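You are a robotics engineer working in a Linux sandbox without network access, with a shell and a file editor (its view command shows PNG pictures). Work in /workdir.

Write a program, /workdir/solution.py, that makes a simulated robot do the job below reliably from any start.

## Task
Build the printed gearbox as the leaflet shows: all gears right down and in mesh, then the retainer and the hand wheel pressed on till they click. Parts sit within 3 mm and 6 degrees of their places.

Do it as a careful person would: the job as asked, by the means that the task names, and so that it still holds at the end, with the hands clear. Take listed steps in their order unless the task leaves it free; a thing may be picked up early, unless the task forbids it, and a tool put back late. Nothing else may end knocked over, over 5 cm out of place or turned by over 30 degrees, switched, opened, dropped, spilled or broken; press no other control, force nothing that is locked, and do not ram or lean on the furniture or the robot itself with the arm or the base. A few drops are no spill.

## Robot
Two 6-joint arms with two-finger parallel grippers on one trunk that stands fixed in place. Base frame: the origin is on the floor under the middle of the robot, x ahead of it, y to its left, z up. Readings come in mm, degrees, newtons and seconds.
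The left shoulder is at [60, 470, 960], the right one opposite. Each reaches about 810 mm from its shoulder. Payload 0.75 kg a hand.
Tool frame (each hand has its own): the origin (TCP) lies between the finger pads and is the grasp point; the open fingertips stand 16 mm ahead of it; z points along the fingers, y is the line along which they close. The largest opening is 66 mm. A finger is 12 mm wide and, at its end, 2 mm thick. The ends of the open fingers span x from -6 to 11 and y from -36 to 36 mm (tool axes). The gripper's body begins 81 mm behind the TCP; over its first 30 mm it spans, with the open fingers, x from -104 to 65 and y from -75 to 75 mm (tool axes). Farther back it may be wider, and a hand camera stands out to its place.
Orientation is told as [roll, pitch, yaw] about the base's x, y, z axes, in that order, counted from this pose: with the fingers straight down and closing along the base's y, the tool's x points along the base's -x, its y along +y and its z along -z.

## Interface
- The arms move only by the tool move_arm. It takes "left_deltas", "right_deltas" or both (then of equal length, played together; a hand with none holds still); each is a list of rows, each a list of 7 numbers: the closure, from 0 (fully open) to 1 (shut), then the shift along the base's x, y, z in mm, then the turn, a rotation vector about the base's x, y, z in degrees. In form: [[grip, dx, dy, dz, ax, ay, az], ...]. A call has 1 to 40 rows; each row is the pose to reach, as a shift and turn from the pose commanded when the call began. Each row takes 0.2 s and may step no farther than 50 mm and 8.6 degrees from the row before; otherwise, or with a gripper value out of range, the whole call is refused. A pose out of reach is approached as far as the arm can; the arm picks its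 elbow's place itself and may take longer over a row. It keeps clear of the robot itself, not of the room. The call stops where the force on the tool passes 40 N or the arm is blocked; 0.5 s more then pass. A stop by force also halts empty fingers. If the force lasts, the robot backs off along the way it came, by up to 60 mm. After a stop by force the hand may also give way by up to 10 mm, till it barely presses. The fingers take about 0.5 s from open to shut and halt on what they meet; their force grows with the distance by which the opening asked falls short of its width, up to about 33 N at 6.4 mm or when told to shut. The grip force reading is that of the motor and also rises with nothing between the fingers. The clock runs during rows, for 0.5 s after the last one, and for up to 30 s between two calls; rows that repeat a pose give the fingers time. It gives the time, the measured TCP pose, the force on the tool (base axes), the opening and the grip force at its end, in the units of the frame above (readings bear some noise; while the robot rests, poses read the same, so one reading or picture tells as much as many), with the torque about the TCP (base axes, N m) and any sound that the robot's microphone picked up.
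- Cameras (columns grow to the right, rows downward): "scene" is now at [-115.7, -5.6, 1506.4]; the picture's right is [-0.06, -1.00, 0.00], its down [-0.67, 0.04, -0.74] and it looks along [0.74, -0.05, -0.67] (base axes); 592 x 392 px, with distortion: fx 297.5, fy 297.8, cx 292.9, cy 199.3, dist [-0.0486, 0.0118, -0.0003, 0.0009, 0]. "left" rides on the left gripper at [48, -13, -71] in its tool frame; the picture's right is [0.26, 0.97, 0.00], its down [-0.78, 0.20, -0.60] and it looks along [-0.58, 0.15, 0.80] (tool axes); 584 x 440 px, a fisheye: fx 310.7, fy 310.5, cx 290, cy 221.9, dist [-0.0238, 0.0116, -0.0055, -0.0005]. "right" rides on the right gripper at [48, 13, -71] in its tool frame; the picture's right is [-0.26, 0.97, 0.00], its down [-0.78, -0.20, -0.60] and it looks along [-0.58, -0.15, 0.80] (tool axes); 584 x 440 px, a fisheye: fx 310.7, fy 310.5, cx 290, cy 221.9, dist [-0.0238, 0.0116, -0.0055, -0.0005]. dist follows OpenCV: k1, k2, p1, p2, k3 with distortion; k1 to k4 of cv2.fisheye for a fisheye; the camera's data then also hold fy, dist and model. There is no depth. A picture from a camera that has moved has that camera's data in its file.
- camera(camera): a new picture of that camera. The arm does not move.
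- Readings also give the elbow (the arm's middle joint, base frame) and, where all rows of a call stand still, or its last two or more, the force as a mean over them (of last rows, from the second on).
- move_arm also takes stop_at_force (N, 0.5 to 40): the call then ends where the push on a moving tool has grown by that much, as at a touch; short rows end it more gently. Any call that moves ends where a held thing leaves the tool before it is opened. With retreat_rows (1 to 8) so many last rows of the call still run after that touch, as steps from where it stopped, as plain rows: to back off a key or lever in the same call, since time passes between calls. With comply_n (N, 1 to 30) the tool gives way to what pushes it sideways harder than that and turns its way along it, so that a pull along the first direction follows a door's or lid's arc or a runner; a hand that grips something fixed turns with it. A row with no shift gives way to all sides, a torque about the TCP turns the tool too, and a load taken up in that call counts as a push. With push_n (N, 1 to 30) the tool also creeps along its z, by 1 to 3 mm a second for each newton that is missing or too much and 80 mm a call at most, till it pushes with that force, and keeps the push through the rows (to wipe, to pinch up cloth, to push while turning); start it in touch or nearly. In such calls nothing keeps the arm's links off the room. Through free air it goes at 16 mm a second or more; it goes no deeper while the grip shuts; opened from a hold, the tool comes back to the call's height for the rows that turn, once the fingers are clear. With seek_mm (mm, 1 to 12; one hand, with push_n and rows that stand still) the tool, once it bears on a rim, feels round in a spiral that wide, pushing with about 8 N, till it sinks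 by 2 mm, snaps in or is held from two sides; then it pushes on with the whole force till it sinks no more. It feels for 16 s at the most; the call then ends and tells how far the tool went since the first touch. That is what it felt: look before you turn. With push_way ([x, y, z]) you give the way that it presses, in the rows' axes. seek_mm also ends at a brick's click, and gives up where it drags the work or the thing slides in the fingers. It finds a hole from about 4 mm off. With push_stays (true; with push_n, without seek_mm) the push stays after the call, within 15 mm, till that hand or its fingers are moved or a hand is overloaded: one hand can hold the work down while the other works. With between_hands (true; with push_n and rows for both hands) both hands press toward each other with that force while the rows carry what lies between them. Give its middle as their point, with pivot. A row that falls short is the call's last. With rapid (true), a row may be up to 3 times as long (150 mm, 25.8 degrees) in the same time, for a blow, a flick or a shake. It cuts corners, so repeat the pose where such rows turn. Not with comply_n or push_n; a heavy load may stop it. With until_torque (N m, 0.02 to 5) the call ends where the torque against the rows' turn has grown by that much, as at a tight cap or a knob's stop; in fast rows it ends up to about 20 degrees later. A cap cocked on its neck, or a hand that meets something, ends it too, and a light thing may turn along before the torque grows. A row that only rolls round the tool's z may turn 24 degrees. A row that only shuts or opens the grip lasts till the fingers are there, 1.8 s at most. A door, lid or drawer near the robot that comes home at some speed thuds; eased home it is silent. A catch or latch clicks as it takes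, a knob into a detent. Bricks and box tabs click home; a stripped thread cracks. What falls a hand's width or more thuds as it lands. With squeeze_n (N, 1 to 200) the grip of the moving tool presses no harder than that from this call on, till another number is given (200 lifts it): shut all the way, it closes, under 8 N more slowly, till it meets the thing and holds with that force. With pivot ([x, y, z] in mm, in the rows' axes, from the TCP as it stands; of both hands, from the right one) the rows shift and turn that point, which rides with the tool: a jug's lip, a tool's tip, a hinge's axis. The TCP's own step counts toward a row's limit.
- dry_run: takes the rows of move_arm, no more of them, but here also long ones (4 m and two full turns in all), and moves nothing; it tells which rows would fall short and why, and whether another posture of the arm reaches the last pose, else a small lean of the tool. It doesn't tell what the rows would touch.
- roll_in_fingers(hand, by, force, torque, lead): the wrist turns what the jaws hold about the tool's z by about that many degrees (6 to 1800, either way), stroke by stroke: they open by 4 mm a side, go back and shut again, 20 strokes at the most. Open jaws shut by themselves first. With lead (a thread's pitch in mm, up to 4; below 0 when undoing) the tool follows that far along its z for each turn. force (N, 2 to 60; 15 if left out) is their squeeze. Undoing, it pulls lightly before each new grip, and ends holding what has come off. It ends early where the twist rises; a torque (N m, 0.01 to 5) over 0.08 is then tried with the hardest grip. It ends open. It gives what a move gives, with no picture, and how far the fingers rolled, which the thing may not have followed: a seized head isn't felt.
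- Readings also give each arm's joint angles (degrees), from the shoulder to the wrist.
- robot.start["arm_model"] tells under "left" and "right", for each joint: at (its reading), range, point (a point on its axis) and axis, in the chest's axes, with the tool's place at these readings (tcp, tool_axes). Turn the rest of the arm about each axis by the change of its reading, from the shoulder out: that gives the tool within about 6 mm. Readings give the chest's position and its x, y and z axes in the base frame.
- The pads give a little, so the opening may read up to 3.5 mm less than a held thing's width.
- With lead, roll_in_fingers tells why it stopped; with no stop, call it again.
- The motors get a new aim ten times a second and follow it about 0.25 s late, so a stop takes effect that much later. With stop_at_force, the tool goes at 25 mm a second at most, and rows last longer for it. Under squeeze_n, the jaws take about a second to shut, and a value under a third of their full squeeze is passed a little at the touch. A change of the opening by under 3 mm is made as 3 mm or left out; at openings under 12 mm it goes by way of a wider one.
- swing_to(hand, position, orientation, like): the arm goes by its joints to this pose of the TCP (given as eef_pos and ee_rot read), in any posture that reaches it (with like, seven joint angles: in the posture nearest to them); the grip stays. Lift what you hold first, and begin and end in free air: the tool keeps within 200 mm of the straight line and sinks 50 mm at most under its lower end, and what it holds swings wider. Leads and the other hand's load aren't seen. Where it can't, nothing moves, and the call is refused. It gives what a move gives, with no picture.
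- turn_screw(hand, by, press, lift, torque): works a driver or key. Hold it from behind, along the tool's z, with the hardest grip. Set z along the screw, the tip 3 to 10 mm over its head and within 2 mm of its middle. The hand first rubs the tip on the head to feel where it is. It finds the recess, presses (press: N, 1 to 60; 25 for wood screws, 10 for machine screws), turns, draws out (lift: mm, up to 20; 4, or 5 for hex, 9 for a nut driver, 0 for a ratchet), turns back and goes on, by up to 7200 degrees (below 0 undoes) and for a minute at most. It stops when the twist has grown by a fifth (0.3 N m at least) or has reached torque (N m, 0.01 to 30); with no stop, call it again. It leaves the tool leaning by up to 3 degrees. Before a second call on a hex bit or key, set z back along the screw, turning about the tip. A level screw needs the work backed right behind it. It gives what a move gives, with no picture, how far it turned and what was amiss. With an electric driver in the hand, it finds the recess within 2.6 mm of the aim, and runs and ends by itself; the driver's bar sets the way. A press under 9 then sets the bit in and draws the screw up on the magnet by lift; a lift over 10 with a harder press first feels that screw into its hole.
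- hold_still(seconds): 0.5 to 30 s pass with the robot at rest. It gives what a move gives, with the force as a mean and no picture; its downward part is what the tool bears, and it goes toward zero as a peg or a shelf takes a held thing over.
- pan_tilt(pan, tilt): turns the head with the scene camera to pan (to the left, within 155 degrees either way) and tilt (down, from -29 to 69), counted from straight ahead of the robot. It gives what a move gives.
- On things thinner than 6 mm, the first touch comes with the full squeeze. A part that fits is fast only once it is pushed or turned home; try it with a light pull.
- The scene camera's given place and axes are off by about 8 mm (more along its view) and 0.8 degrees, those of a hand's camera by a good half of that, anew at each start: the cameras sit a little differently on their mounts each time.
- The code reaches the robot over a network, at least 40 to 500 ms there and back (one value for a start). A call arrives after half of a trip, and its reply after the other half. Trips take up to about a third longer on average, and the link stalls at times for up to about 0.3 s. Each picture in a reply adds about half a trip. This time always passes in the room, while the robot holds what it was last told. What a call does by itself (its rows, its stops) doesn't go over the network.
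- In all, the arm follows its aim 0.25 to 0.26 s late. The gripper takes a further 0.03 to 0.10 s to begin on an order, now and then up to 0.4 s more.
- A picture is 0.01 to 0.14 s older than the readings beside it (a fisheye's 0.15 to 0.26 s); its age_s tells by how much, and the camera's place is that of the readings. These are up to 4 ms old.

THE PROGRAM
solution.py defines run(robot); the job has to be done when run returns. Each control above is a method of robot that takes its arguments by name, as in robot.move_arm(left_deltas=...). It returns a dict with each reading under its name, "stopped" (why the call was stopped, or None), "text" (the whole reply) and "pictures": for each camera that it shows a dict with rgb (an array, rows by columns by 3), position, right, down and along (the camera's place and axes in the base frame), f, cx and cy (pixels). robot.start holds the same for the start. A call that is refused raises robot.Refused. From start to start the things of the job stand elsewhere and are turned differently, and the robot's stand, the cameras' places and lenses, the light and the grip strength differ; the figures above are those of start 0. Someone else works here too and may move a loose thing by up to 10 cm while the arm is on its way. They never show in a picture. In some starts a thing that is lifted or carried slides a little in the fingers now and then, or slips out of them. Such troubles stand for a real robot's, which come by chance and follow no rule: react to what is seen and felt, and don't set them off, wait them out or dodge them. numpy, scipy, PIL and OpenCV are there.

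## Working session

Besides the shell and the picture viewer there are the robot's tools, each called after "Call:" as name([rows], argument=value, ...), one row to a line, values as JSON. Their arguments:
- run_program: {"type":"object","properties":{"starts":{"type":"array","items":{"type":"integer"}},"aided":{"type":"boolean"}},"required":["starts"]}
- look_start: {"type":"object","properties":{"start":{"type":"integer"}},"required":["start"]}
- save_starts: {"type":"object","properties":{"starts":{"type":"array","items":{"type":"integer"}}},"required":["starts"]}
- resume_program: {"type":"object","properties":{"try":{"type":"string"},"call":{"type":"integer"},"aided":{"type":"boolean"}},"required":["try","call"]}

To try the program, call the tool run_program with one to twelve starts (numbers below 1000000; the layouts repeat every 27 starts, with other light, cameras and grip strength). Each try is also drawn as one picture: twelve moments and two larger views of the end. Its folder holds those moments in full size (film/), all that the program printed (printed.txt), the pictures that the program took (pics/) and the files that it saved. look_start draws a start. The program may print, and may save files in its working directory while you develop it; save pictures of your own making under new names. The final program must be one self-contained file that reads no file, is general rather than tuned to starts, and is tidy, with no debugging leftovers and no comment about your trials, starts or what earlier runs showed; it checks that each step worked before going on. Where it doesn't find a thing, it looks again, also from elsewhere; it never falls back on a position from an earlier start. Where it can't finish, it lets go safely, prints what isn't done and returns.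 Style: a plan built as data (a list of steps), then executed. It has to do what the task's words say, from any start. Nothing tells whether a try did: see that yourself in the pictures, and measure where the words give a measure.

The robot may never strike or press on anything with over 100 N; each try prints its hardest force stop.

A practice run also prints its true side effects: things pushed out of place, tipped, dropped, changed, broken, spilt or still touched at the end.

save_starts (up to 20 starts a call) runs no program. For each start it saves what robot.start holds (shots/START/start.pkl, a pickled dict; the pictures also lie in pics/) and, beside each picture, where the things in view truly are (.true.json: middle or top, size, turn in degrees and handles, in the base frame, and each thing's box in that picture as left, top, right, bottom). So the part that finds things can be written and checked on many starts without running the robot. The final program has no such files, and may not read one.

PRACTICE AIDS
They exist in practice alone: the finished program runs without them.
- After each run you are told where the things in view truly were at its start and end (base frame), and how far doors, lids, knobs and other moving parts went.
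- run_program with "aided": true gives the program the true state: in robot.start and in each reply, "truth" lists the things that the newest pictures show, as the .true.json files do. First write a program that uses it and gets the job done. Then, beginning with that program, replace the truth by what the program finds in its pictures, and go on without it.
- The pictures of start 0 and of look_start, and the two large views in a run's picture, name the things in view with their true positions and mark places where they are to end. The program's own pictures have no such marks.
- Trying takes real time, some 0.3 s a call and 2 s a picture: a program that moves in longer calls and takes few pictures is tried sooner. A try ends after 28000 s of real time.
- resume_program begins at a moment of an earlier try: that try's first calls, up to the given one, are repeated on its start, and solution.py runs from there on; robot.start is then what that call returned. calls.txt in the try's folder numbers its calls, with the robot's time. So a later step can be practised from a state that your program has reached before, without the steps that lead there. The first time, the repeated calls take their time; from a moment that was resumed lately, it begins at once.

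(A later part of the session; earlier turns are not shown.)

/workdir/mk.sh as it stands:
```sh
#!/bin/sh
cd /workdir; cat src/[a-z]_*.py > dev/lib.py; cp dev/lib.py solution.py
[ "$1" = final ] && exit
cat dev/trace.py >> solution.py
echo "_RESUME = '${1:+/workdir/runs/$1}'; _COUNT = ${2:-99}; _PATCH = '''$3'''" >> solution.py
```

```bash
cd /workdir; head -c 29000 src/h_job.py
```

```text
# ---------------------------------------------------------------- getting about and looking

PARK = {side: frame(leaning(-25 * sign, 15), [390, 340 * sign, 1000]) for side, sign in (("left", 1), ("right", -1))}
FIRST_LOOKS = [(330, 0, 15), (250, 35, 25), (230, -30, 25), (215, 0, 38)]  # distance, heading off the arm's line, lean
SWEEP = [(x, y, 0.0) for x in (40, -110, -230) for y in (-240, -120, 0, 120, 240)]  # where to search, from the board's middle


def find_base(view, near, within, levels, colours=()):
    """The base, as far as this picture tells its pose; parts of these colours may be on it."""
    maps, best, best_score = colour_maps(view, view.white), None, 0.5 - 0.1 * bool(colours)
    likeness = np.max([maps[colour] for colour in (BASE.colour, *colours)], axis=0)
    for level in levels:
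        for peak in colour_peaks(view, likeness, BASE.shape, level, near, within)[:3]:
            body, score = identify(view, likeness, BASE.shape, peak, lambda _: level)
            if score > best_score:
                best, best_score = body, score
    return best


def calibrate(hands, sightings):
    """Finds the joints' offsets from sightings (hand, joint readings, base in the camera's frame); gives the base's pose."""
    mounts = [hand.mount for hand in hands]
    doubt = np.r_[30, 30, 30, 10, np.tile([0.4, 0.7, 0.7, 2, 2, 2, 0.4, 0.4, 0.4, 0.4, 0.4, 0.4], len(hands))]

    def sighted():
        return [hand.tool_at(q) @ hand.mount @ seen for hand, q, seen in sightings]

    def unpack(x):
        for hand, mount, own in zip(hands, mounts, x[4:].reshape(-1, 12)):
            hand.offsets, hand.mount = own[:6], twist(own[6:]) @ mount
        return frame(turn(z=yaw_of(guess) + x[3]), guess[:3, 3] + x[:3])

    def misses(x):
        base = unpack(x)
        gaps = np.array([difference(spun(pose, wrap(yaw_of(pose) - yaw_of(base), 120) - yaw_of(pose) + yaw_of(base)), base) for pose in sighted()])
        return np.r_[(gaps / [0.8, 0.8, 0.8, 0.3, 0.3, 0.3]).ravel(), x / doubt]

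    guess = sighted()[0]
    base = unpack(least_squares(misses, np.zeros(len(doubt)), loss="soft_l1", f_scale=2, x_scale=doubt).x)
    if sum(np.linalg.norm(pose[:3, 3] - base[:3, 3]) > 6 for pose in sighted()) > 1:
        raise Trouble("the base doesn't stay where it is seen")
    return base


class Scout:
    """Takes the hands about the bench, and keeps what is known of it up to date."""

    def __init__(self, robot):
        self.robot = robot
        self.hands = [Hand(robot, side) for side in ("left", "right")]
        self.bench = self.planner = None

    def travel(self, hand, goal):
        """Takes the hand to a pose, with the other one out of its way."""
        for other in self.hands:
            if other is not hand and np.linalg.norm(other.tool[:3, 3] - PARK[other.side][:3, 3]) > 40:
                self.carry(other, PARK[other.side])
        self.carry(hand, goal)

    def carry(self, hand, goal):
        """Takes the hand to a pose by the lowest way that is clear."""
        hand.drift = np.eye(4)
        room, start = Room(self.bench, hand.part), hand.tool
        points, margins = hand_cloud(round(hand.opening))
        if hand.part:
            load = apply(hand.hold, hand.part.shape.skin[::3])
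            points, margins = np.vstack([points, load]), np.r_[margins, np.zeros(len(load))]
        low, high = sorted([start[2, 3], goal[2, 3]])
        for level in [low, *np.arange(low + 15, high, 25), *(high + np.array([0, 12, 25, 40, 60, 85, 120, 160]))]:
            ups, downs = [[shifted(p, UP * rise) for rise in np.linspace(0, max(level - p[2, 3], 0), 4)] for p in (start, goal)]
            path = hand.solve(np.array(ups + downs[::-1]))
            path[:4] += hand.q - path[0]
            steps = int(np.linalg.norm(ups[-1][:3, 3] - downs[-1][:3, 3]) / 12 + np.abs(path[3] - path[4]).max() / 5) + 2
            across = (hand.tool_at(q) for q in np.linspace(path[3], path[4], steps))
            if path[:, 2].min() > 16 and all(room.gap(pose, (points, margins)) > 9 for pose in across):
                keep = np.abs(np.diff(path, axis=0)).max(1) > 1e-3
                if keep.any() and not hand.follow(list(path[1:][keep]), 28):
                    raise Trouble(f"the {hand.side} arm was stopped on its way")
                return
        raise Trouble(f"there is no clear way for the {hand.side} arm")

    def view_of(self, point, far, height, heading=0, lean=25, hand=None):
        """A picture of a point by an empty hand, from about this far and with the fingertips at least this high over it."""
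        options, room = [], Room(self.bench)
        for own in [hand] if hand else [h for h in self.hands if not h.part]:
            way = np.linalg.norm(own.tool[:3, 3] - point) / 250
            for turned, leaned, farther in itertools.product((0, -15, 15, -30, 30), (0, -10, 10, 20), (0, 25, 50, 90)):
                pose = own.aiming(point, far + farther, bearing(point - own.shoulder) + heading + turned, lean + leaned)
                cost = strain(own.solve(pose)) + abs(turned) / 30 + abs(leaned) / 20 + farther / 60 + way
                if apply(pose, TIP)[2] > point[2] + height and cost < np.inf:
                    options.append((cost, own, pose))
        for _, own, pose in sorted(options, key=lambda option: option[0]):
            if room.gap(pose, hand_cloud(WIDEST)) > 12:
                self.travel(own, pose)
                if own.opening < WIDEST - 4:
                    own.set_opening(WIDEST)
                return own.look()
        raise Trouble("no hand can get a view")

    def spot_base(self):
        """The base's rough place, by the head's camera."""
        for tilt in (None, 45, 55, 35):
            if tilt:
                self.robot.pan_tilt(pan=0, tilt=tilt)
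            view = View(self.robot.camera(camera="scene")["pictures"]["scene"])
            view.white = white_of(view)
            base = find_base(view, np.array([500.0, 0, 0]), 300, (720, 750, 780))
            if base:
                return frame(at=base.pose[:3, 3])
        raise Trouble("the base is not to be seen")

    def first_looks(self, hand):
        """Pictures of the base from several sides, by which the camera's place on the hand is measured too."""
        looks, mounts = [], []
        for far, heading, lean in FIRST_LOOKS:
            view = self.view_of(self.bench.base.pose[:3, 3], far, 105, heading * hand.outward, lean, hand)
            view.pose = hand.mount
            looks.append((hand, hand.q, view))
            mounts.append(fit_mount(view, hand.opening))
        good = [untwist(inverse(hand.mount) @ mount) for mount, sharp in mounts if sharp > 0.85 * max(s for _, s in mounts)]
        hand.mount = hand.mount @ twist(np.median(good, axis=0))
        return looks

    def get_bearings(self):
        """Finds the base, learns how the arms and their cameras truly stand, and notes where the parts are."""
        for hand in self.hands:
            hand.set_opening(WIDEST)
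            hand.swing(hand.solve(PARK[hand.side]))
        self.bench = bench = Bench(self.spot_base())
        looks, sightings = [look for hand in self.hands for look in self.first_looks(hand)], []
        for hand, q, view in looks:
            view.pose, view.fingers = hand.tool_at(q) @ hand.mount, hand.fingers()
            base = find_base(view, bench.base.pose[:3, 3], 70, [bench.base.pose[2, 3]])
            if base:
                base.doubt = (10, 10, 10, 5, 5, 5)
                fit(view, [base])
                base.pose = spun(base.pose, wrap(yaw_of(base.pose), 120) - yaw_of(base.pose))
                sightings.append((hand, q, base.local(view)))
        if any(sum(sighting[0] is hand for sighting in sightings) < 2 for hand in self.hands):
            raise Trouble("the hands' cameras don't show the base")
        bench.base.pose = bench.board.pose = calibrate(self.hands, sightings)
        for hand, q, view in looks:
            view.pose, view.fingers = hand.tool_at(q) @ hand.mount, hand.fingers()
        for _, _, view in looks[:: len(FIRST_LOOKS)]:
            bench.board.doubt = (6, 6, 0.01, 0.01, 0.01, 1)
            fit(view, [bench.board], None, (8, 6, 4, 3, 2))
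        for _, _, view in looks:
            bench.survey(view)
        self.planner = Planner(bench, self.hands)

    def examine(self, part):
        """Measures a loose part from near by, or forgets it if it isn't there."""
        part.far = np.inf
        self.bench.survey(self.view_of(part.middle, 165, 50, lean=20))
        self.bench.forget(part)

    def take_stock(self, kinds):
        """Searches till no part of these kinds is missing, and looks closely at those that seem to lie askew."""
        bench = self.bench
        for kind in kinds:
            near = bench.last_seen.get(kind, bench.base.pose[:3, 3])
            points = sorted(apply(bench.board.pose, np.array(SWEEP)), key=lambda point: np.linalg.norm(point - near))
            for point, far, heading in [(near, 210, 0), (near, 260, 35), *[(point, 250, 0) for point in points]]:
                if sum(p.kind is kind for p in bench.parts) < kind.count:
                    with contextlib.suppress(Trouble):
                        bench.survey(self.view_of(np.r_[point[:2], bench.floor(point)], far, 90, heading, 20))
            for _ in range(2 * kind.count):
                doubtful = [p for p in bench.loose(kind) if p.far > 200 and (tilt_of(p.pose) > 5 or p.score < 0.6)]
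                if doubtful:
                    self.examine(doubtful[0])

    def anchor(self, view, load=None):
        """Corrects the camera's pose and the base's by the picture; tells whether the work showed well enough."""
        bench, guess, placed = self.bench, view.pose, self.bench.placed()
        fixed, maps = [bench.base, *placed], colour_maps(view, view.white)
        poses = [body.pose for body in fixed]
        shades = [Body(load.shape, load.pose, held=True, used=False)] if load else []
        for part in placed:
            part.doubt = (0.1, 0.1, 0.3, 0.1, 0.1, 3)
        tried = []
        for shift, gear_turn in [(np.zeros(3), 0), *[(np.zeros(3), a) for a in (10, -10)], *[(7 * direction(a), 0) for a in range(0, 360, 60)]]:
            view.pose = shifted(guess, shift)
            for part, pose in zip(placed, poses[1:]):
                part.pose = spun(pose, gear_turn * part.kind.gearing)
            fit(view, fixed + shades, (3, 3, 3, 0.6, 0.6, 1), (9, 7, 5, 4, 3, 2, 1.5, 1.2, 1.2))
            seen = sum(body.seen for body in fixed)
            tried.append((sum(body.match * body.seen for body in fixed) / max(seen, 120), view.pose, [part.pose for part in placed]))
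            if len(tried) in (1, 3) and max(t[0] for t in tried) > (0.56 if len(tried) == 1 else 0.44):
                break
        match, view.pose, turned = max(tried, key=lambda t: t[0])
        for part, pose, new in zip(placed, poses[1:], turned):
            part.pose = frame(turn(z=yaw_of(new)), pose[:3, 3])
        shares = np.array([colour_share(view, maps[getattr(b, "kind", BASE).colour], b, [o for o in fixed + shades if o is not b]) for b in fixed])
        bench.match, bench.share = match, shares[:, 0] @ shares[:, 1] / (shares[:, 1].sum() + 1e-6)
        if match > 0.33 and bench.share > 0.55:
            view.pose = bench.slide_base(guess @ inverse(view.pose) @ bench.base.pose) @ view.pose
            return True
        view.pose = guess
        for body, pose in zip(fixed, poses):
            body.pose = pose
        return False

    def view_of_work(self):
        """An anchored picture of the base with all that is on it; where the base has been moved, it is looked for."""
        bench = self.bench
        for far, heading in ((170, 0), (260, 0), (320, 25), (320, -25)):
            view = self.view_of(bench.base.pose[:3, 3] + 20 * UP, far, 60, heading)
            if self.anchor(view):
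                return view
            start = bench.base.pose
            base = find_base(view, start[:3, 3], 140, [start[2, 3]], [part.kind.colour for part in bench.placed()])
            for spin in (wrap(yaw_of(base.pose) - yaw_of(start), 120), 0, 12, -12, 24, -24) if base else ():
                bench.slide_base(frame(turn(z=yaw_of(start) + spin), base.pose[:3, 3]))
                if self.anchor(view):
                    return view
            bench.slide_base(start)
        raise Trouble("the base is not to be seen")


# ---------------------------------------------------------------- the work


class Job(Scout):
    """Takes parts, and puts them home."""

    def weigh_up(self, hand, view, thorough=False):
        """Measures how the part sits in the fingers."""
        part, start = hand.part, inverse(hand.mount) @ hand.hold
        if not hand.holds:
            raise Trouble(f"the {part.kind.name} is not in the fingers")
        others = [Body(b.shape, b.pose, used=False) for b in [self.bench.base, *self.bench.placed()]]
        likeness, tried = colour_maps(view, view.white)[part.kind.colour], []

        def slid(angle, shift):
            return inverse(hand.mount) @ frame(turn(y=angle), TIP + shift) @ frame(at=-TIP) @ hand.hold

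        down = -7 * hand.tool[2, :3]
        spins = (0, -10, 10) if part.shape.period == 30 else (0, -3.3, 3.3)
        near = [spun(slid(angle, 0), spin) for angle in (0, -9, 9) for spin in spins]
        wide = [spun(slid(angle, shift), spin) for angle in (0, -15, 15, -32, 32) for shift in (0, down) for spin in spins]
        for guesses, enough in (([start], np.inf if thorough else 0.88 * part.score), (near, 0.42), (wide, 0)):
            for guess in guesses:
                tried.append(Body(part.shape, guess, (3, 3, 3, *[3 if guesses is wide else 1] * 2, 5), held=True))
                fit(view, [tried[-1], *others], None, (4, 3, 2, 1.5, 1.2, 1.2) if guess is start else (10, 8, 6, 4, 3, 2, 1.5, 1.2))
            best = max(tried, key=lambda b: b.match - 0.006 * min(angle_between(b.pose[:3, 2], start[:3, 2]), 10))
            if best.match > enough:
                break
        if colour_share(view, likeness, best, others)[0] < 0.45 or best.match < 0.2:
            raise Trouble(f"it can't be seen how the {part.kind.name} sits in the fingers")
        hand.hold, part.score = hand.mount @ best.pose, best.match
        return best

    def approach(self, kind):
        """Plans the next move, and brings the hand before its part with the part freshly measured."""
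        bench, fresh = self.bench, None
        for _ in range(8):
            if not fresh:
                self.take_stock([kind])
            parts = bench.loose(kind)
            if not parts:
                raise Trouble(f"the {kind.name} is not to be seen")
            move = (fresh and self.planner.choose(kind, [fresh])) or self.planner.choose(kind, parts)
            if move is None:
                for part in parts:
                    self.examine(part)
                raise Trouble(f"there is no way to take the {kind.name}")
            hand, wait = move.hand, before(move.grasp)
            gap = difference(wait, hand.tool)
            if move.part is fresh and np.linalg.norm(gap[:3]) < 30 and np.linalg.norm(gap[3:]) < 25:
                return move
            self.travel(hand, shifted(wait, UP * 10))
            if hand.opening < move.opening - 1:
                hand.set_opening(move.opening)
            move.part.far = np.inf
            bench.survey(hand.look())
            bench.forget(move.part)
            fresh = next((p for p in bench.loose(kind) if p.far < 220 and np.linalg.norm(p.middle - move.part.middle) < 25), None)
        raise Trouble(f"the {kind.name} doesn't stay where it is seen")

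    def take(self, move):
        """Brings the fingers round the part by sight, shuts them and lifts it."""
        hand, part = move.hand, move.part
        if abs(hand.opening - move.opening) > 2:
            hand.set_opening(move.opening)
        hand.move(before(move.grasp), 20)
        hand.move(move.grasp, 12)
        for look in range(5):
            view = hand.look()
            part.doubt = (3, 3, 3, *[0.5 if tilt_of(part.pose) < 4 else 4] * 2, 4)
            others = [Body(b.shape, b.pose, used=False) for b in [self.bench.base, *self.bench.parts] if b is not part]
            fit(view, [part, *others], None, (8, 6, 4, 3, 2, 1.5, 1.2))
            miss = apply(inverse(hand.tool) @ move.grasp, TIP) - TIP
            if part.match < 0.2 or colour_share(view, colour_maps(view, view.white)[part.kind.colour], part, others)[0] < 0.5 or look == 4:
                hand.move(before(hand.tool))
                self.bench.forget(part)
                raise Trouble(f"the {part.kind.name} is not between the fingers")
            if np.linalg.norm(miss * [1, 0.5, 1]) < 1.5 + 0.4 * look:
                break
            hand.nudge(move.grasp, apply(hand.tool, TIP))
        hand.hold = shifted(inverse(hand.tool) @ part.pose, [0, -miss[1], 0])
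        hand.set_opening(max(part.kind.width - 8, 0), 6)
        hand.part, hand.clicked = part, False
        hand.move(shifted(hand.tool, UP * 22), 8)
        self.weigh_up(hand, hand.look(), True)

    def goal_for(self, move):
        """The held part's pose at its place: upright, in mesh, and with the tool headed as planned."""
        kind = move.part.kind
        yaw = bearing((move.goal @ inverse(move.hold))[:3, 1]) - bearing(inverse(move.hand.hold)[:3, 1])
        if not move.home:
            return frame(turn(z=yaw), move.goal[:3, 3])
        phase = self.bench.phase(kind)
        amiss = 0 if phase is None else wrap(phase - yaw, kind.shape.period)
        return frame(turn(z=yaw + amiss - np.clip(amiss, -kind.play, kind.play)), apply(self.bench.base.pose, move.seat))

    def over(self, move, height):
        """The tool's pose with the held part this high over its place."""
        return shifted(self.goal_for(move), UP * height) @ inverse(move.hand.hold)

    def miss(self, move):
        """Takes a picture, and gives how far the held part is from its place, and whether the work showed."""
        hand, view = move.hand, move.hand.look()
        anchored = self.anchor(view, self.weigh_up(hand, view))
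        if anchored:
            hand.drift = view.pose @ inverse(hand.tool @ hand.mount) @ hand.drift
        return difference(hand.tool @ hand.hold, self.goal_for(move)), anchored

    def bring(self, move):
        """Carries the held part over its place, planning anew where it slides in the fingers or the base has moved."""
        hand, kind = move.hand, move.part.kind
        for _ in range(5):
            spot = apply(self.bench.base.pose, move.seat) if move.home else move.goal[:3, 3]
            move = self.planner.put(hand, spot, move.seat, move.goal)
            if move is None:
                raise Trouble(f"the {kind.name} can't be put there as it is held")
            self.travel(hand, self.over(move, kind.entry - kind.seat + 14 if move.home else 22))
            if not move.home:
                self.weigh_up(hand, hand.look())
            elif not self.miss(move)[1]:
                self.view_of_work()
                continue
            slide = apply(inverse(hand.hold), TIP) - apply(inverse(move.hold), TIP)
            if np.linalg.norm(slide) < 3 and angle_between(hand.hold[:3, 2], move.hold[:3, 2]) < 5:
                return move
        raise Trouble(f"the {kind.name} doesn't get to its place")

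    def line_up(self, move, height):
        """Steers the held part by sight till it hangs this high straight over its place, or a little higher."""
        hand = move.hand
        miss = difference(hand.tool @ hand.hold, self.goal_for(move))
        for look in range(3):
            hand.nudge(self.over(move, np.clip(miss[2] - 2, height, height + 3)), (hand.tool @ hand.hold)[:3, 3])
            miss, _ = self.miss(move)
            if np.linalg.norm(miss[:2]) < 1.3 + 0.3 * look and np.linalg.norm(miss[3:]) < 2 and miss[2] > height - 3:
                break

    def thread(self, move):
        """Lowers the part onto what it has to fit, at first by sight alone and then by feel, and on to its place."""
        hand, kind = move.hand, move.part.kind
        level = kind.entry - kind.seat
        for feel in (0, 0, 3, 0, 3, 4):
            self.line_up(move, level + 2.5)
            hand.lower(self.over(move, level - 6))
            height = self.miss(move)[0][2]
            if height > level - 2 and feel:
                hand.seek(5, feel)
                height = self.miss(move)[0][2]
            for _ in range(3):
                if level - 2 < height or height < move.drop + 2:
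                    break
                start = height
                hand.lower(self.over(move, move.drop), 5)
                height = self.miss(move)[0][2]
                if height > start - 1:
                    break
            if height < level - 4:
                return
        raise Trouble(f"the {kind.name} doesn't go on")

    @staticmethod
    def press(hand, point):
        """Presses straight down, harder and harder, till a little after the click."""
        for force in (7, 12, 17, 22, 26, 30, 33, 33):
            heard = hand.clicked
            if not hand.bear(np.clip(hand.force - UP * force, -8, 8) * [0.7, 0.7, 1], point) or (heard and force > 12):
                break
        hand.relax()

    def snap_on(self, move):
        """Presses the held part on, setting it anew where it doesn't click."""
        hand = move.hand
        for attempt in range(3):
            if attempt:
                self.line_up(move, 9)
                hand.lower(self.over(move, 0))
            self.press(hand, (hand.tool @ hand.hold)[:3, 3])
            if hand.clicked:
                return

    def press_from_above(self, hand, part):
        """Presses a part on with the fingertips, beside the shaft or over it."""
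        top = apply(part.pose, UP * part.shape.high[2])
        rot = hand.tool[:3, :3]
        pose = frame(rot, top - rot @ (TIP + [5 * np.sign(-rot[2, 0]), 0, 0]))
        hand.set_opening(21 if part.kind is RETAINER else 8)
        hand.move(shifted(pose, UP * 7))
        hand.set_opening(13 if part.kind is RETAINER else 8)
        hand.lower(shifted(pose, -UP * 3))
        self.press(hand, top)
        hand.set_opening(21)
        hand.move(shifted(hand.tool, UP * 30), 12, False)

    @staticmethod
    def let_go(hand):
        part, hand.part = hand.part, None
        part.pose, part.far = hand.tool @ hand.hold, np.inf
        hand.set_opening(part.kind.width + RELEASE)
        hand.move(shifted(hand.tool, UP * 30), 12, False)

    def inspect(self, part, seat, clicked):
        """Counts the part as placed if a picture shows it right down in its place."""
        bench, kind = self.bench, part.kind
        released, phase = part.pose, bench.phase(kind)
        home = frame(turn(z=yaw_of(released) + (0 if phase is None else wrap(phase - yaw_of(released), kind.shape.period))), apply(bench.base.pose, seat))
        part.pose, part.seat = home, seat
        try:
            view = self.view_of_work()
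        except Trouble:
            part.pose, part.seat = released, None
            view = self.view_of_work()
            part.pose = frame(home[:3, :3], apply(bench.base.pose, seat))
        home, part.seat = part.pose, None
        others, tried = [Body(b.shape, b.pose, used=False) for b in [bench.base, *bench.placed()]], []
        for height, spin in itertools.product((0, 5, 11, 20), (0, -1, 1) if kind.shape.period <= 30 else (0,)):
            tried.append(Body(kind.shape, spun(shifted(home, UP * height), spin * kind.shape.period / 3), (0.3, 0.3, 4, 1, 1, 4)))
            fit(view, [tried[-1], *others], None, (6, 4, 3, 2, 1.5, 1.2))
        best = max(tried, key=lambda b: b.match + 0.03 * (abs(b.pose[2, 3] - home[2, 3]) < 2))
        share = colour_share(view, colour_maps(view, view.white)[kind.colour], best, others)[0]
        there, down = best.match > 0.28 and share > 0.55, abs(best.pose[2, 3] - home[2, 3]) < 2.5 and tilt_of(best.pose) < 3
        self.verdict = best, share, home
        if there and (clicked if kind.clicks else down):
            part.pose, part.seat = frame(turn(z=yaw_of(best.pose)), home[:3, 3]), seat
        elif there:
            part.pose, part.far = best.pose, 0
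        else:
            bench.forget(part)
        bench.survey(view, [other for other in KINDS if other is not kind or not there or part.seat is not None])

    def set_down(self, move):
        """Stands the held part on a free spot, to be taken anew."""
        move = self.bring(move)
        move.hand.move(self.over(move, 6), 8)
        move.hand.lower(self.over(move, -1.5))
        self.let_go(move.hand)
        move.part.pose = self.goal_for(move)

    def deliver(self, move):
        hand, part = move.hand, move.part
        if not move.home:
            return self.set_down(move)
        move = self.bring(move)
        self.thread(move)
        if part.kind.clicks:
            self.snap_on(move)
        self.let_go(hand)
        if part.kind.clicks and not hand.clicked:
            self.press_from_above(hand, part)
        self.inspect(part, move.seat, hand.clicked)

    def recover(self):
        """After a mishap: sets down what is still held, notes what is lost and takes the hand clear."""
        for hand in self.hands:
            if hand.holds:
                with contextlib.suppress(Trouble, self.robot.Refused):
                    move = self.planner.put_aside(hand)
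                    if move:
                        self.set_down(move)
            if hand.part:
                part, low = hand.part, hand.tool
                if hand.holds:
                    low[2, 3] = self.bench.floor(low[:3, 3])
                    with contextlib.suppress(Trouble):
                        hand.lower(low, 4)
                self.let_go(hand)
                self.bench.forget(part)
                self.carry(hand, shifted(hand.tool, UP * 40))

    def install(self, kind, count):
        """Goes on till so many parts of this kind are in their places."""
        for tries_left in range(7, -1, -1):
            try:
                if len(self.bench.placed(kind)) >= count:
                    return
                move = self.approach(kind)
                self.take(move)
                self.deliver(move)
            except (Trouble, self.robot.Refused):
                with contextlib.suppress(Trouble, self.robot.Refused):
                    self.recover()
                if not tries_left:
                    raise
        if len(self.bench.placed(kind)) < count:
            raise Trouble(f"the {kind.name} doesn't stay in its place")

    def find_all(self):
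        for tries_left in (2, 1, 0):
            try:
                self.get_bearings()
                return self.take_stock(KINDS)
            except Trouble:
                if not tries_left:
                    raise

    def park(self):
        for hand in self.hands:
            self.carry(hand, PARK[hand.side])


# ---------------------------------------------------------------- the plan

PLAN = [
    ("find the base and the parts", Job.find_all, ()),
    ("sun gear onto the centre pin", Job.install, (SUN, 1)),
    ("first planet gear onto a tall pin", Job.install, (PLANET, 1)),
    ("second planet gear onto a tall pin", Job.install, (PLANET, 2)),
    ("third planet gear onto a tall pin", Job.install, (PLANET, 3)),
    ("ring gear round the planets", Job.install, (RING, 1)),
    ("retainer pressed on till it clicks", Job.install, (RETAINER, 1)),
    ("hand wheel pressed on till it clicks", Job.install, (WHEEL, 1)),
    ("hands clear", Job.park, ()),
]


def run(robot):
    job = Job(robot)
    for number, (_, action, arguments) in enumerate(PLAN):
        try:
            action(job, *arguments)
        except (Trouble, robot.Refused) as trouble:
            if job.bench:
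                with contextlib.suppress(Trouble, robot.Refused):
                    job.recover()
                    job.park()
            print(f"Stopped: {trouble}. Not done: {'; '.join(step[0] for step in PLAN[number:-1])}.")
            return
    print("The gearbox is built.")
```

```bash
cd /workdir; tail -c +29001 src/h_job.py; cat dev/trace.py dev/ed.py dev/off.py
```

```text
# ======== development tracing
import pickle, time, traceback, os
np.set_printoptions(suppress=True, linewidth=220, precision=1)
_LOG = open('trace.txt', 'w'); _N = [0]; _JOB = [None]; _T0 = time.time(); _PICS = [0]; _CALLS = [0]; _STATES = []; _SIM = [0]; _TRUTH = [None]; _STEP = [0]
def _log(*a):
    print(f'[{_CALLS[0]} {time.time()-_T0-_SIM[0]:.0f}+{_SIM[0]:.0f}s]', *a, file=_LOG, flush=True)
def _draw(view, bodies, name):
    im = cv2.resize((((view.rgb[..., ::-1] / 255) ** 0.75) * 255).astype(np.uint8), None, fx=2, fy=2, interpolation=cv2.INTER_CUBIC)
    for b in bodies:
        i = edges_in_sight(view, b, bodies, 3000)
        for u, v in view.project(apply(b.local(view), b.shape.point[i])): im[int(2*v+1), int(2*u+1)] = (255, 0, 255) if b.held else (0, 0, 255)
    cv2.imwrite(f'ov_{_CALLS[0]:03d}_{name}.jpg', im[:640, 200:1000], [cv2.IMWRITE_JPEG_QUALITY, 92])
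def _wrap(cls, name, after=None, before_=None):
    f = getattr(cls, name)
    def g(*a, **k):
        if before_: before_(*a, **k)
        try: r = f(*a, **k)
        except Trouble as e:
            _log('TROUBLE in', name, e); raise
        if after: after(r, *a, **k)
        return r
    setattr(cls, name, g)
def _pp(p): return f'{p.kind.name[:6]} {p.pose[:3,3]} tilt {tilt_of(p.pose):.0f} yaw {yaw_of(p.pose):.0f} s{p.score:.2f} d{p.far:.0f}'
_VIEW = [None]; _LASTQ = [None]
def _look(r, h): _VIEW[0] = r; _STATES.append((_CALLS[0], h.side, r.pose.copy(), h.mount.copy(), h.opening, h.white, None if h.part is None else (h.part.kind.name, h.hold.copy()), _JOB[0].bench.base.pose.copy(), _JOB[0].bench.board.pose.copy(), [(p.kind.name, p.pose.copy(), p.seat) for p in _JOB[0].bench.parts]))
_wrap(Hand, 'look', _look)
_wrap(Scout, '__init__', lambda r, j, rb: _JOB.__setitem__(0, j))
def _bear(r, j):
    _log('base', j.bench.base.pose[:3, 3], round(yaw_of(j.bench.base.pose), 2), 'board', j.bench.board.pose[:3, 3], *[f'{h.side} {h.offsets} {h.mount[:3, 3]}' for h in j.hands])
    for p in j.bench.parts: _log('  ', _pp(p))
_wrap(Scout, 'get_bearings', _bear)
def _hl(t): return f'hd {bearing(t[:3,1])-90:.0f} ln {angle_between(t[:3,2],-UP):.0f}'
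def _mv(m): return f'{"home" if m.home else "spot"} {m.goal[:2,3].round()} {_hl(m.goal@inverse(m.hold))} drop {m.drop} q {m.hand.solve(m.goal@inverse(m.hold))[[1,2,4]].round()}'
_wrap(Planner, 'choose', lambda m, *a: _log('plan', m and f'{m.hand.side} {_pp(m.part)} cost {m.cost:.1f} pick {_hl(m.grasp)} open {m.opening:.0f} -> {_mv(m)}'))
_wrap(Planner, 'put', lambda m, p, h, spot, seat, like=None: like is not None and _log('put', m and f'cost {m.cost:.1f} {_mv(m)}'))
def _weigh(r, j, h, view, th=False):
    ch = untwist(inverse(_LASTQ[0]) @ h.hold)
    if th or np.abs(ch).max() > 3: _log('held' if th else 'SLID', h.part.kind.name, f'm{r.match:.2f}', 'open', h.opening, 'change', ch, 'tip', apply(inverse(h.hold), TIP)); _draw(view, [r], 'held')
_wrap(Job, 'weigh_up', _weigh, lambda j, h, v, t=False: _LASTQ.__setitem__(0, h.hold.copy()))
def _miss(r, j, m):
    h = m.hand; b = j.bench; t = _tr(h.part)
    _log('  miss', r[0], '' if r[1] else 'UNANCHORED', f'm{h.part.score:.2f} a{b.match:.2f}/{b.share:.2f}', 'F', h.force, t)
    _DATA.append((h.part.kind.name, r, h.tool @ h.mount, h.tool @ h.hold, b.base.pose.copy(), m.seat, _TRUTH[0], _CALLS[0]))
    _draw(_VIEW[0], [b.base, *b.placed(), Body(h.part.shape, inverse(h.mount) @ h.hold, held=True)], 'miss')
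_DATA = []
_wrap(Job, 'miss', _miss)
for _n in ('take', 'approach', 'bring', 'thread', 'recover', 'set_down'): _wrap(Job, _n)
for _n in ('carry', 'view_of', 'view_of_work'): _wrap(Scout, _n)
_wrap(Job, 'recover', None, lambda j: _log('RECOVER', [(h.side, h.opening, h.part and h.part.kind.name) for h in j.hands]))
_wrap(Job, 'press_from_above', None, lambda j, h, p: _log('ABOVE'))
_wrap(Motors, 'bear', lambda r, h, f, p: _log('  bear ->', h.force, round(h.tool[2, 3], 1)))
_wrap(Scout, 'examine', lambda r, j, p: _log('examined', _pp(p), '->', *[_pp(q) for q in j.bench.loose(p.kind) if q.far < 220]))
_wrap(Scout, 'view_of', None, lambda j, p, far, h, *a, **k: h == 90 and _log('SEARCH', p))
def _tr(part):
    if not _TRUTH[0]: return ''
    base = [t for t in _TRUTH[0] if t['name'] == 'gearbox base']
    own = [t for t in _TRUTH[0] if part.kind.name in t['name']]
    if not base or not own: return ''
    h = [h for h in _JOB[0].hands if h.part is part]
    mid = apply(h[0].tool @ h[0].hold, part.shape.middle) if h else part.middle
    t = min(own, key=lambda t: np.linalg.norm(np.array(t['centre']) - mid))
    return f"TRUE {np.array(t['centre'])-[*base[0]['centre'][:2],750]} t{t['tilt']} y{t['yaw']:.0f} base {np.array([*base[0]['centre'][:2],base[0]['yaw']])}"
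_wrap(Motors, 'seek', lambda r, h, *a: _log('  seek'))
_FZ = []
_wrap(Hand, 'move', lambda r, h, *a: _FZ.append(round(h.force[2], 1)))
_wrap(Hand, 'lower', lambda r, h, *a: _log('  lower', r, np.array(_FZ)), lambda *a: _FZ.clear())
def _insp(r, j, p, seat, clicked):
    b = j.bench; best, share, home = j.verdict; _draw(_VIEW[0], [b.base, *[q for q in b.placed() if q is not p], best], 'insp')
    _log('inspect', 'PLACED' if p.seat is not None else 'NOT PLACED', p.kind.name, f'a{b.match:.2f}/{b.share:.2f} m{best.match:.2f}/{share:.2f}', difference(best.pose, home)[:5], _tr(p))
_wrap(Job, 'inspect', _insp)
_SHARED = {k.name: k for k in [BASE, *KINDS]} | {k.name + '_s': k.shape for k in [BASE, *KINDS]} | {'board': BOARD}
def _snap(tag, *state):
    ids = {id(v): k for k, v in _SHARED.items()}
    with open(f'snap_{_CALLS[0]:03d}_{tag}.pkl', 'wb') as f:
        p = pickle.Pickler(f); p.persistent_id = lambda o: ids.get(id(o))
        p.dump((_STEP[0], _flat(state)))
_CLS = {c.__name__: c for c in (Job, Hand, Bench, Body, Part, Planner, Move)}
def _flat(state):
    objs = []
    def enc(o):
        if type(o).__name__ in _CLS:
            if not any(o is x for x, _ in objs):
                d = {}; objs.append((o, d))
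                d.update({k: enc(v) for k, v in o.__dict__.items() if k not in ('reply', 'verdict')})
            return ('@', next(i for i, (x, _) in enumerate(objs) if x is o))
        if isinstance(o, list): return [enc(v) for v in o]
        return o
    top = enc(list(state))
    return top, [(type(o).__name__, d) for o, d in objs]
def _unflat(top, objs):
    made = [object.__new__(_CLS[n]) for n, _ in objs]
    def dec(o):
        if isinstance(o, tuple) and len(o) == 2 and isinstance(o[0], str) and o[0] == '@': return made[o[1]]
        if isinstance(o, list): return [dec(v) for v in o]
        return o
    for m, (_, d) in zip(made, objs): m.__dict__.update({k: dec(v) for k, v in d.items()})
    return dec(top)
_wrap(Job, 'deliver', None, lambda j, m: _snap('deliver', j, m))
def _step(n, name):
    def f(job, *a):
        _STEP[0] = n; _log('==', PLAN[n][0]); _snap('step', job)
        return getattr(job, name)(*a)
    return f
_NAMES = {'find': 'find_all', 'hands': 'park', 'check': 'check'}
PLAN[:] = [(t, _step(n, _NAMES.get(t.split()[0], 'install')), a) for n, (t, f, a) in enumerate(PLAN)]
class _Robot:
    def __init__(s, r): s.r = r; s.start = r.start; s.Refused = r.Refused
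    def __getattr__(s, n):
        def f(**k):
            _CALLS[0] += 1; t = time.time()
            try: o = getattr(s.r, n)(**k)
            except s.r.Refused as e: _log('REFUSED', n, str(e)[:200]); raise
            _SIM[0] += time.time() - t
            if n == 'camera': _TRUTH[0] = o.get('truth')
            extra = [l for l in o['text'].split('\n') if not l.startswith(('t:', 'left_', 'right_', 'chest', 'head', 'left joints', 'right joints', 'stops so far'))]
            if n != 'camera' and extra: _log('SAID', [e.replace('the commanded pose is now the measured one', 'CM')[:150] for e in extra])
            return o
        return f
_run = run
def run(robot):
    global _T0; _T0 = time.time()
    robot = _SHARED['robot'] = _Robot(robot)
    try:
        if _RESUME:
            u = pickle.Unpickler(open(_RESUME, 'rb')); u.persistent_load = _SHARED.__getitem__
            step, flat = u.load(); job, *rest = _unflat(*flat); _JOB[0] = job; _STEP[0] = step
            _CALLS[0] = int(os.path.basename(_RESUME).split('_')[1])
            if _PATCH: exec(_PATCH)
            if rest:
                try: job.deliver(*rest)
                except Trouble: job.recover()
            for _, action, arguments in PLAN[step:step + _COUNT]: action(job, *arguments)
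        else: _run(robot)
    except Trouble as e: print('TROUBLE', e)
    except Exception: traceback.print_exc(file=_LOG); print(traceback.format_exc()[-150:])
    pickle.dump(_STATES, open('states.pkl', 'wb')); pickle.dump(_DATA, open('data.pkl', 'wb')); _log('end')
def sub(f,a,b):
    f='/workdir/'+f; s=open(f).read(); assert s.count(a)==1,(f,a,s.count(a)); open(f,'w').write(s.replace(a,b))
def between(f,a,b,new):
    f='/workdir/'+f; s=open(f).read(); i=s.index(a); j=s.index(b,i) if b else len(s); open(f,'w').write(s[:i]+new+s[j:])
"""offline helpers: rebuild the views of a run"""
import sys, os, json, pickle, glob
os.environ['OMP_NUM_THREADS']='1'
sys.path.insert(0,'/workdir/dev')
from lib import *
import lib
from mont import mont
np.set_printoptions(suppress=True, linewidth=220, precision=2)
KIND={k.name:k for k in KINDS}
def pic(png):
    j=json.load(open(png[:-4]+'.json')); j['rgb']=cv2.imread(png)[...,::-1].copy()
    for a,b in(('fx','f'),):
        if b not in j: j[b]=j[a]
    return j
def looks(run):
    run='/workdir/runs/'+run
    st=pickle.load(open(run+'/states.pkl','rb'))
    files=[f for f in sorted(glob.glob(run+'/pics/*.png')) if not f.endswith('scene.png') and not os.path.basename(f).startswith('000')]
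    files=files[-len(st):]
    out={}
    for f,(call,side,pose,mount,opening,white,held,base,board,parts) in zip(files,st):
        assert side in f
        out[call]=dict(f=f,side=side,pose=pose,mount=mount,opening=opening,white=white,held=held,base=base,board=board,parts=parts)
    return out
def setup(L):
    v=View(pic(L['f']),L['pose'].copy()); v.white=L['white']
    v.fingers=[Body(s,inverse(L['mount'])@frame(at=[0,sg*L['opening']/2,0]),held=True) for s,sg in zip(FINGERS,(1,-1))]
    b=Bench(L['base'].copy()); b.board.pose=L['board'].copy()
    for n,p,seat in L['parts']: b.parts.append(Part(KIND[n].shape,p.copy(),kind=KIND[n],seat=seat,score=0.8))
    held=None if L['held'] is None else Body(KIND[L['held'][0]].shape,inverse(L['mount'])@L['held'][1],(3,3,3,5,5,5),held=True)
    return v,b,held
def draw(view,bodies,z=2,crop=None,gamma=0.7):
    im=cv2.resize((((view.rgb[...,::-1]/255)**gamma)*255).astype(np.uint8),None,fx=z,fy=z,interpolation=cv2.INTER_CUBIC)
    for b in bodies:
        if not b.used: continue
        i=edges_in_sight(view,b,bodies,3000)
        for u,w in view.project(apply(b.local(view),b.shape.point[i])):
            cv2.circle(im,(int(z*(u+.5)),int(z*(w+.5))),1 if z>3 else 0,(255,0,255) if b.held else (0,0,255),-1)
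    if crop: im=im[crop[1]*z:crop[3]*z,crop[0]*z:crop[2]*z]
    return im
class _Fake:
    Refused=RuntimeError
def snap(path):
    """job (and rest) of a snapshot"""
    shared={k.name:k for k in [BASE,*KINDS]}|{k.name+'_s':k.shape for k in [BASE,*KINDS]}|{'board':BOARD,'robot':_Fake()}
    u=pickle.Unpickler(open('/workdir/runs/'+path,'rb')); u.persistent_load=shared.__getitem__
    step,(top,objs)=u.load()
    made=[object.__new__(getattr(lib,n)) for n,_ in objs]
    def dec(o):
        if isinstance(o,tuple) and len(o)==2 and isinstance(o[0],str) and o[0]=='@': return made[o[1]]
        return [dec(v) for v in o] if isinstance(o,list) else o
    for m,(_,d) in zip(made,objs): m.__dict__.update({k:dec(v) for k,v in d.items()})
    return dec(top)
```

```bash
cd /workdir; ./mk.sh
```

```text
(no output)
```

Call:
run_program(starts=[3,28,20], aided=true)

```text
start 3: the program ran to its end; ended at 591 s after 312 calls; force stops 0; side effects: none; picture: runs/024_start3/film.png
truly, at the start (base frame, mm): sun gear middle [437.0, 183.0, 779.0], turned 179.0 degrees; planet gear middle [405.0, -97.0, 752.0], turned 91.0 degrees; planet gear middle [472.0, -205.0, 762.0], turned -73.0 degrees; planet gear middle [628.0, -115.0, 762.0], turned -56.0 degrees; ring gear middle [606.0, 140.0, 757.0], turned -78.0 degrees; three-armed retainer middle [600.0, -206.0, 763.0], turned -70.0 degrees; hand wheel middle [503.0, 115.0, 759.0], turned 8.0 degrees; gearbox base middle [555.0, -10.0, 771.0], turned -90.0 degrees; gearbox kit board middle [550.0, -10.0, 745.0], turned -90.0 degrees; folded teal t-shirt middle [522.0, -450.0, 792.0], turned -90.0 degrees; teal t-shirt middle [565.0, 474.0, 779.0], its own corners (two of the hem, then the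 upper outer ends) [[560.0, 393.0, 746.0], [542.0, 469.0, 745.0], [663.0, 490.0, 745.0], [492.0, 413.0, 747.0]], the middle of its top edge [618.0, 564.0, 745.0], 17% lying open; folded teal t-shirt middle [533.0, -451.0, 771.0], turned -89.0 degrees; washing tub middle [575.0, 465.0, 770.0], turned 0.0 degrees; folded teal t-shirt middle [525.0, -447.0, 750.0], turned -91.0 degrees
truly, at the end (base frame, mm): sun gear middle [564.0, -12.0, 789.0], turned 149.0 degrees; planet gear middle [594.0, -10.0, 772.0], turned 173.0 degrees; planet gear middle [547.0, 12.0, 772.0], turned -38.0 degrees; planet gear middle [551.0, -39.0, 772.0], turned -39.0 degrees; ring gear middle [563.0, -13.0, 767.0], turned -75.0 degrees; three-armed retainer middle [558.0, -4.0, 788.0], turned 34.0 degrees; hand wheel middle [564.0, -12.0, 816.0], turned -36.0 degrees; folded teal t-shirt middle [522.0, -450.0, 792.0], turned -90.0 degrees; folded teal t-shirt middle [533.0, -451.0, 771.0], turned -89.0 degrees; folded teal t-shirt middle [525.0, -447.0, 750.0], turned -91.0 degrees; teal t-shirt middle [565.0, 474.0, 779.0], its own corners (two of the hem, then the upper outer ends) [[560.0, 393.0, 746.0], [542.0, 469.0, 745.0], [663.0, 490.0, 745.0], [492.0, 413.0, 747.0]], the middle of its top edge [618.0, 564.0, 745.0], 17% lying open; washing tub middle [575.0, 465.0, 770.0], turned 0.0 degrees; gearbox base middle [564.0, -13.0, 771.0], turned -86.0 degrees
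The gearbox is built.

start 28: the program ran to its end; ended at 581 s after 275 calls; force stops 0; side effects: none; picture: runs/024_start28/film.png
truly, at the start (base frame, mm): sun gear middle [407.0, 220.0, 769.0], turned -25.0 degrees; planet gear middle [406.0, -37.0, 757.0], turned 81.0 degrees; planet gear middle [472.0, -155.0, 762.0], turned -73.0 degrees; planet gear middle [628.0, -65.0, 762.0], turned -56.0 degrees; ring gear middle [596.0, 201.0, 757.0], turned 78.0 degrees; three-armed retainer middle [600.0, -157.0, 763.0], turned -70.0 degrees; hand wheel middle [471.0, 181.0, 759.0], turned -136.0 degrees; gearbox base middle [555.0, 40.0, 771.0], turned -90.0 degrees; gearbox kit board middle [550.0, 40.0, 745.0], turned -90.0 degrees; folded teal t-shirt middle [522.0, -400.0, 792.0], turned -90.0 degrees; folded teal t-shirt middle [533.0, -401.0, 771.0], turned -89.0 degrees
truly, at the end (base frame, mm): sun gear middle [560.0, 42.0, 789.0], turned -42.0 degrees; planet gear middle [590.0, 39.0, 772.0], turned 107.0 degrees; planet gear middle [548.0, 69.0, 772.0], turned -43.0 degrees; planet gear middle [543.0, 17.0, 772.0], turned -44.0 degrees; ring gear middle [560.0, 41.0, 767.0], turned 77.0 degrees; three-armed retainer middle [556.0, 52.0, 788.0], turned 25.0 degrees; hand wheel middle [560.0, 42.0, 816.0], turned -154.0 degrees; folded teal t-shirt middle [522.0, -400.0, 792.0], turned -90.0 degrees; folded teal t-shirt middle [533.0, -401.0, 771.0], turned -89.0 degrees; folded teal t-shirt middle [524.0, -398.0, 750.0], turned -91.0 degrees; teal t-shirt middle [565.0, 523.0, 779.0], its own corners (two of the hem, then the upper outer ends) [[561.0, 443.0, 746.0], [542.0, 519.0, 745.0], [664.0, 540.0, 745.0],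 [492.0, 463.0, 747.0]], the middle of its top edge [618.0, 614.0, 745.0], 17% lying open; washing tub middle [575.0, 515.0, 770.0], turned 0.0 degrees; gearbox base middle [560.0, 42.0, 771.0], turned -95.0 degrees; gearbox kit board middle [550.0, 40.0, 745.0], turned -90.0 degrees
The gearbox is built.

start 20: the program ran to its end; ended at 626 s after 287 calls; force stops 0; side effects: none; picture: runs/024_start20/film.png
truly, at the start (base frame, mm): sun gear middle [455.0, 131.0, 779.0], turned 135.0 degrees; planet gear middle [475.0, -175.0, 762.0], turned -90.0 degrees; planet gear middle [472.0, -255.0, 762.0], turned -73.0 degrees; planet gear middle [628.0, -165.0, 762.0], turned -56.0 degrees; ring gear middle [580.0, 85.0, 757.0], turned -178.0 degrees; three-armed retainer middle [600.0, -257.0, 763.0], turned -70.0 degrees; hand wheel middle [478.0, 58.0, 759.0], turned -90.0 degrees; gearbox base middle [555.0, -60.0, 771.0], turned -90.0 degrees; gearbox kit board middle [550.0, -60.0, 745.0], turned -90.0 degrees; teal t-shirt middle [565.0, 423.0, 779.0], its own corners (two of the hem, then the upper outer ends) [[561.0, 343.0, 746.0], [542.0, 419.0, 745.0], [664.0, 440.0, 745.0], [492.0, 363.0, 747.0]], the middle of its top edge [618.0, 514.0, 745.0], 17% lying open
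truly, at the end (base frame, mm): sun gear middle [558.0, -57.0, 789.0], turned 137.0 degrees; planet gear middle [544.0, -31.0, 772.0], turned -63.0 degrees; planet gear middle [543.0, -83.0, 772.0], turned -66.0 degrees; planet gear middle [588.0, -57.0, 772.0], turned -62.0 degrees; ring gear middle [557.0, -56.0, 767.0], turned -177.0 degrees; three-armed retainer middle [569.0, -57.0, 788.0], turned -91.0 degrees; hand wheel middle [558.0, -57.0, 816.0], turned -93.0 degrees; teal t-shirt middle [565.0, 423.0, 779.0], its own corners (two of the hem, then the upper outer ends) [[561.0, 343.0, 746.0], [542.0, 419.0, 745.0], [664.0, 440.0, 745.0], [492.0, 363.0, 747.0]], the middle of its top edge [618.0, 514.0, 745.0], 17% lying open; folded teal t-shirt middle [522.0, -500.0, 792.0], turned -90.0 degrees; folded teal t-shirt middle [533.0, -501.0, 771.0], turned -89.0 degrees; washing tub middle [575.0, 415.0, 770.0], turned 0.0 degrees; folded teal t-shirt middle [524.0, -498.0, 750.0], turned -91.0 degrees; boxed spool middle [350.0, 746.0, 1055.0], turned 0.0 degrees; gearbox base middle [558.0, -57.0, 771.0], turned -91.0 degrees; gearbox kit board middle [550.0, -60.0, 745.0], turned -90.0 degrees; boxed spool middle [265.0, 740.0, 1055.0], turned 0.0 degrees
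The gearbox is built.
```

```bash
ls /workdir/runs | tail -4
```

```text
023_start3
024_start20
024_start28
024_start3
```

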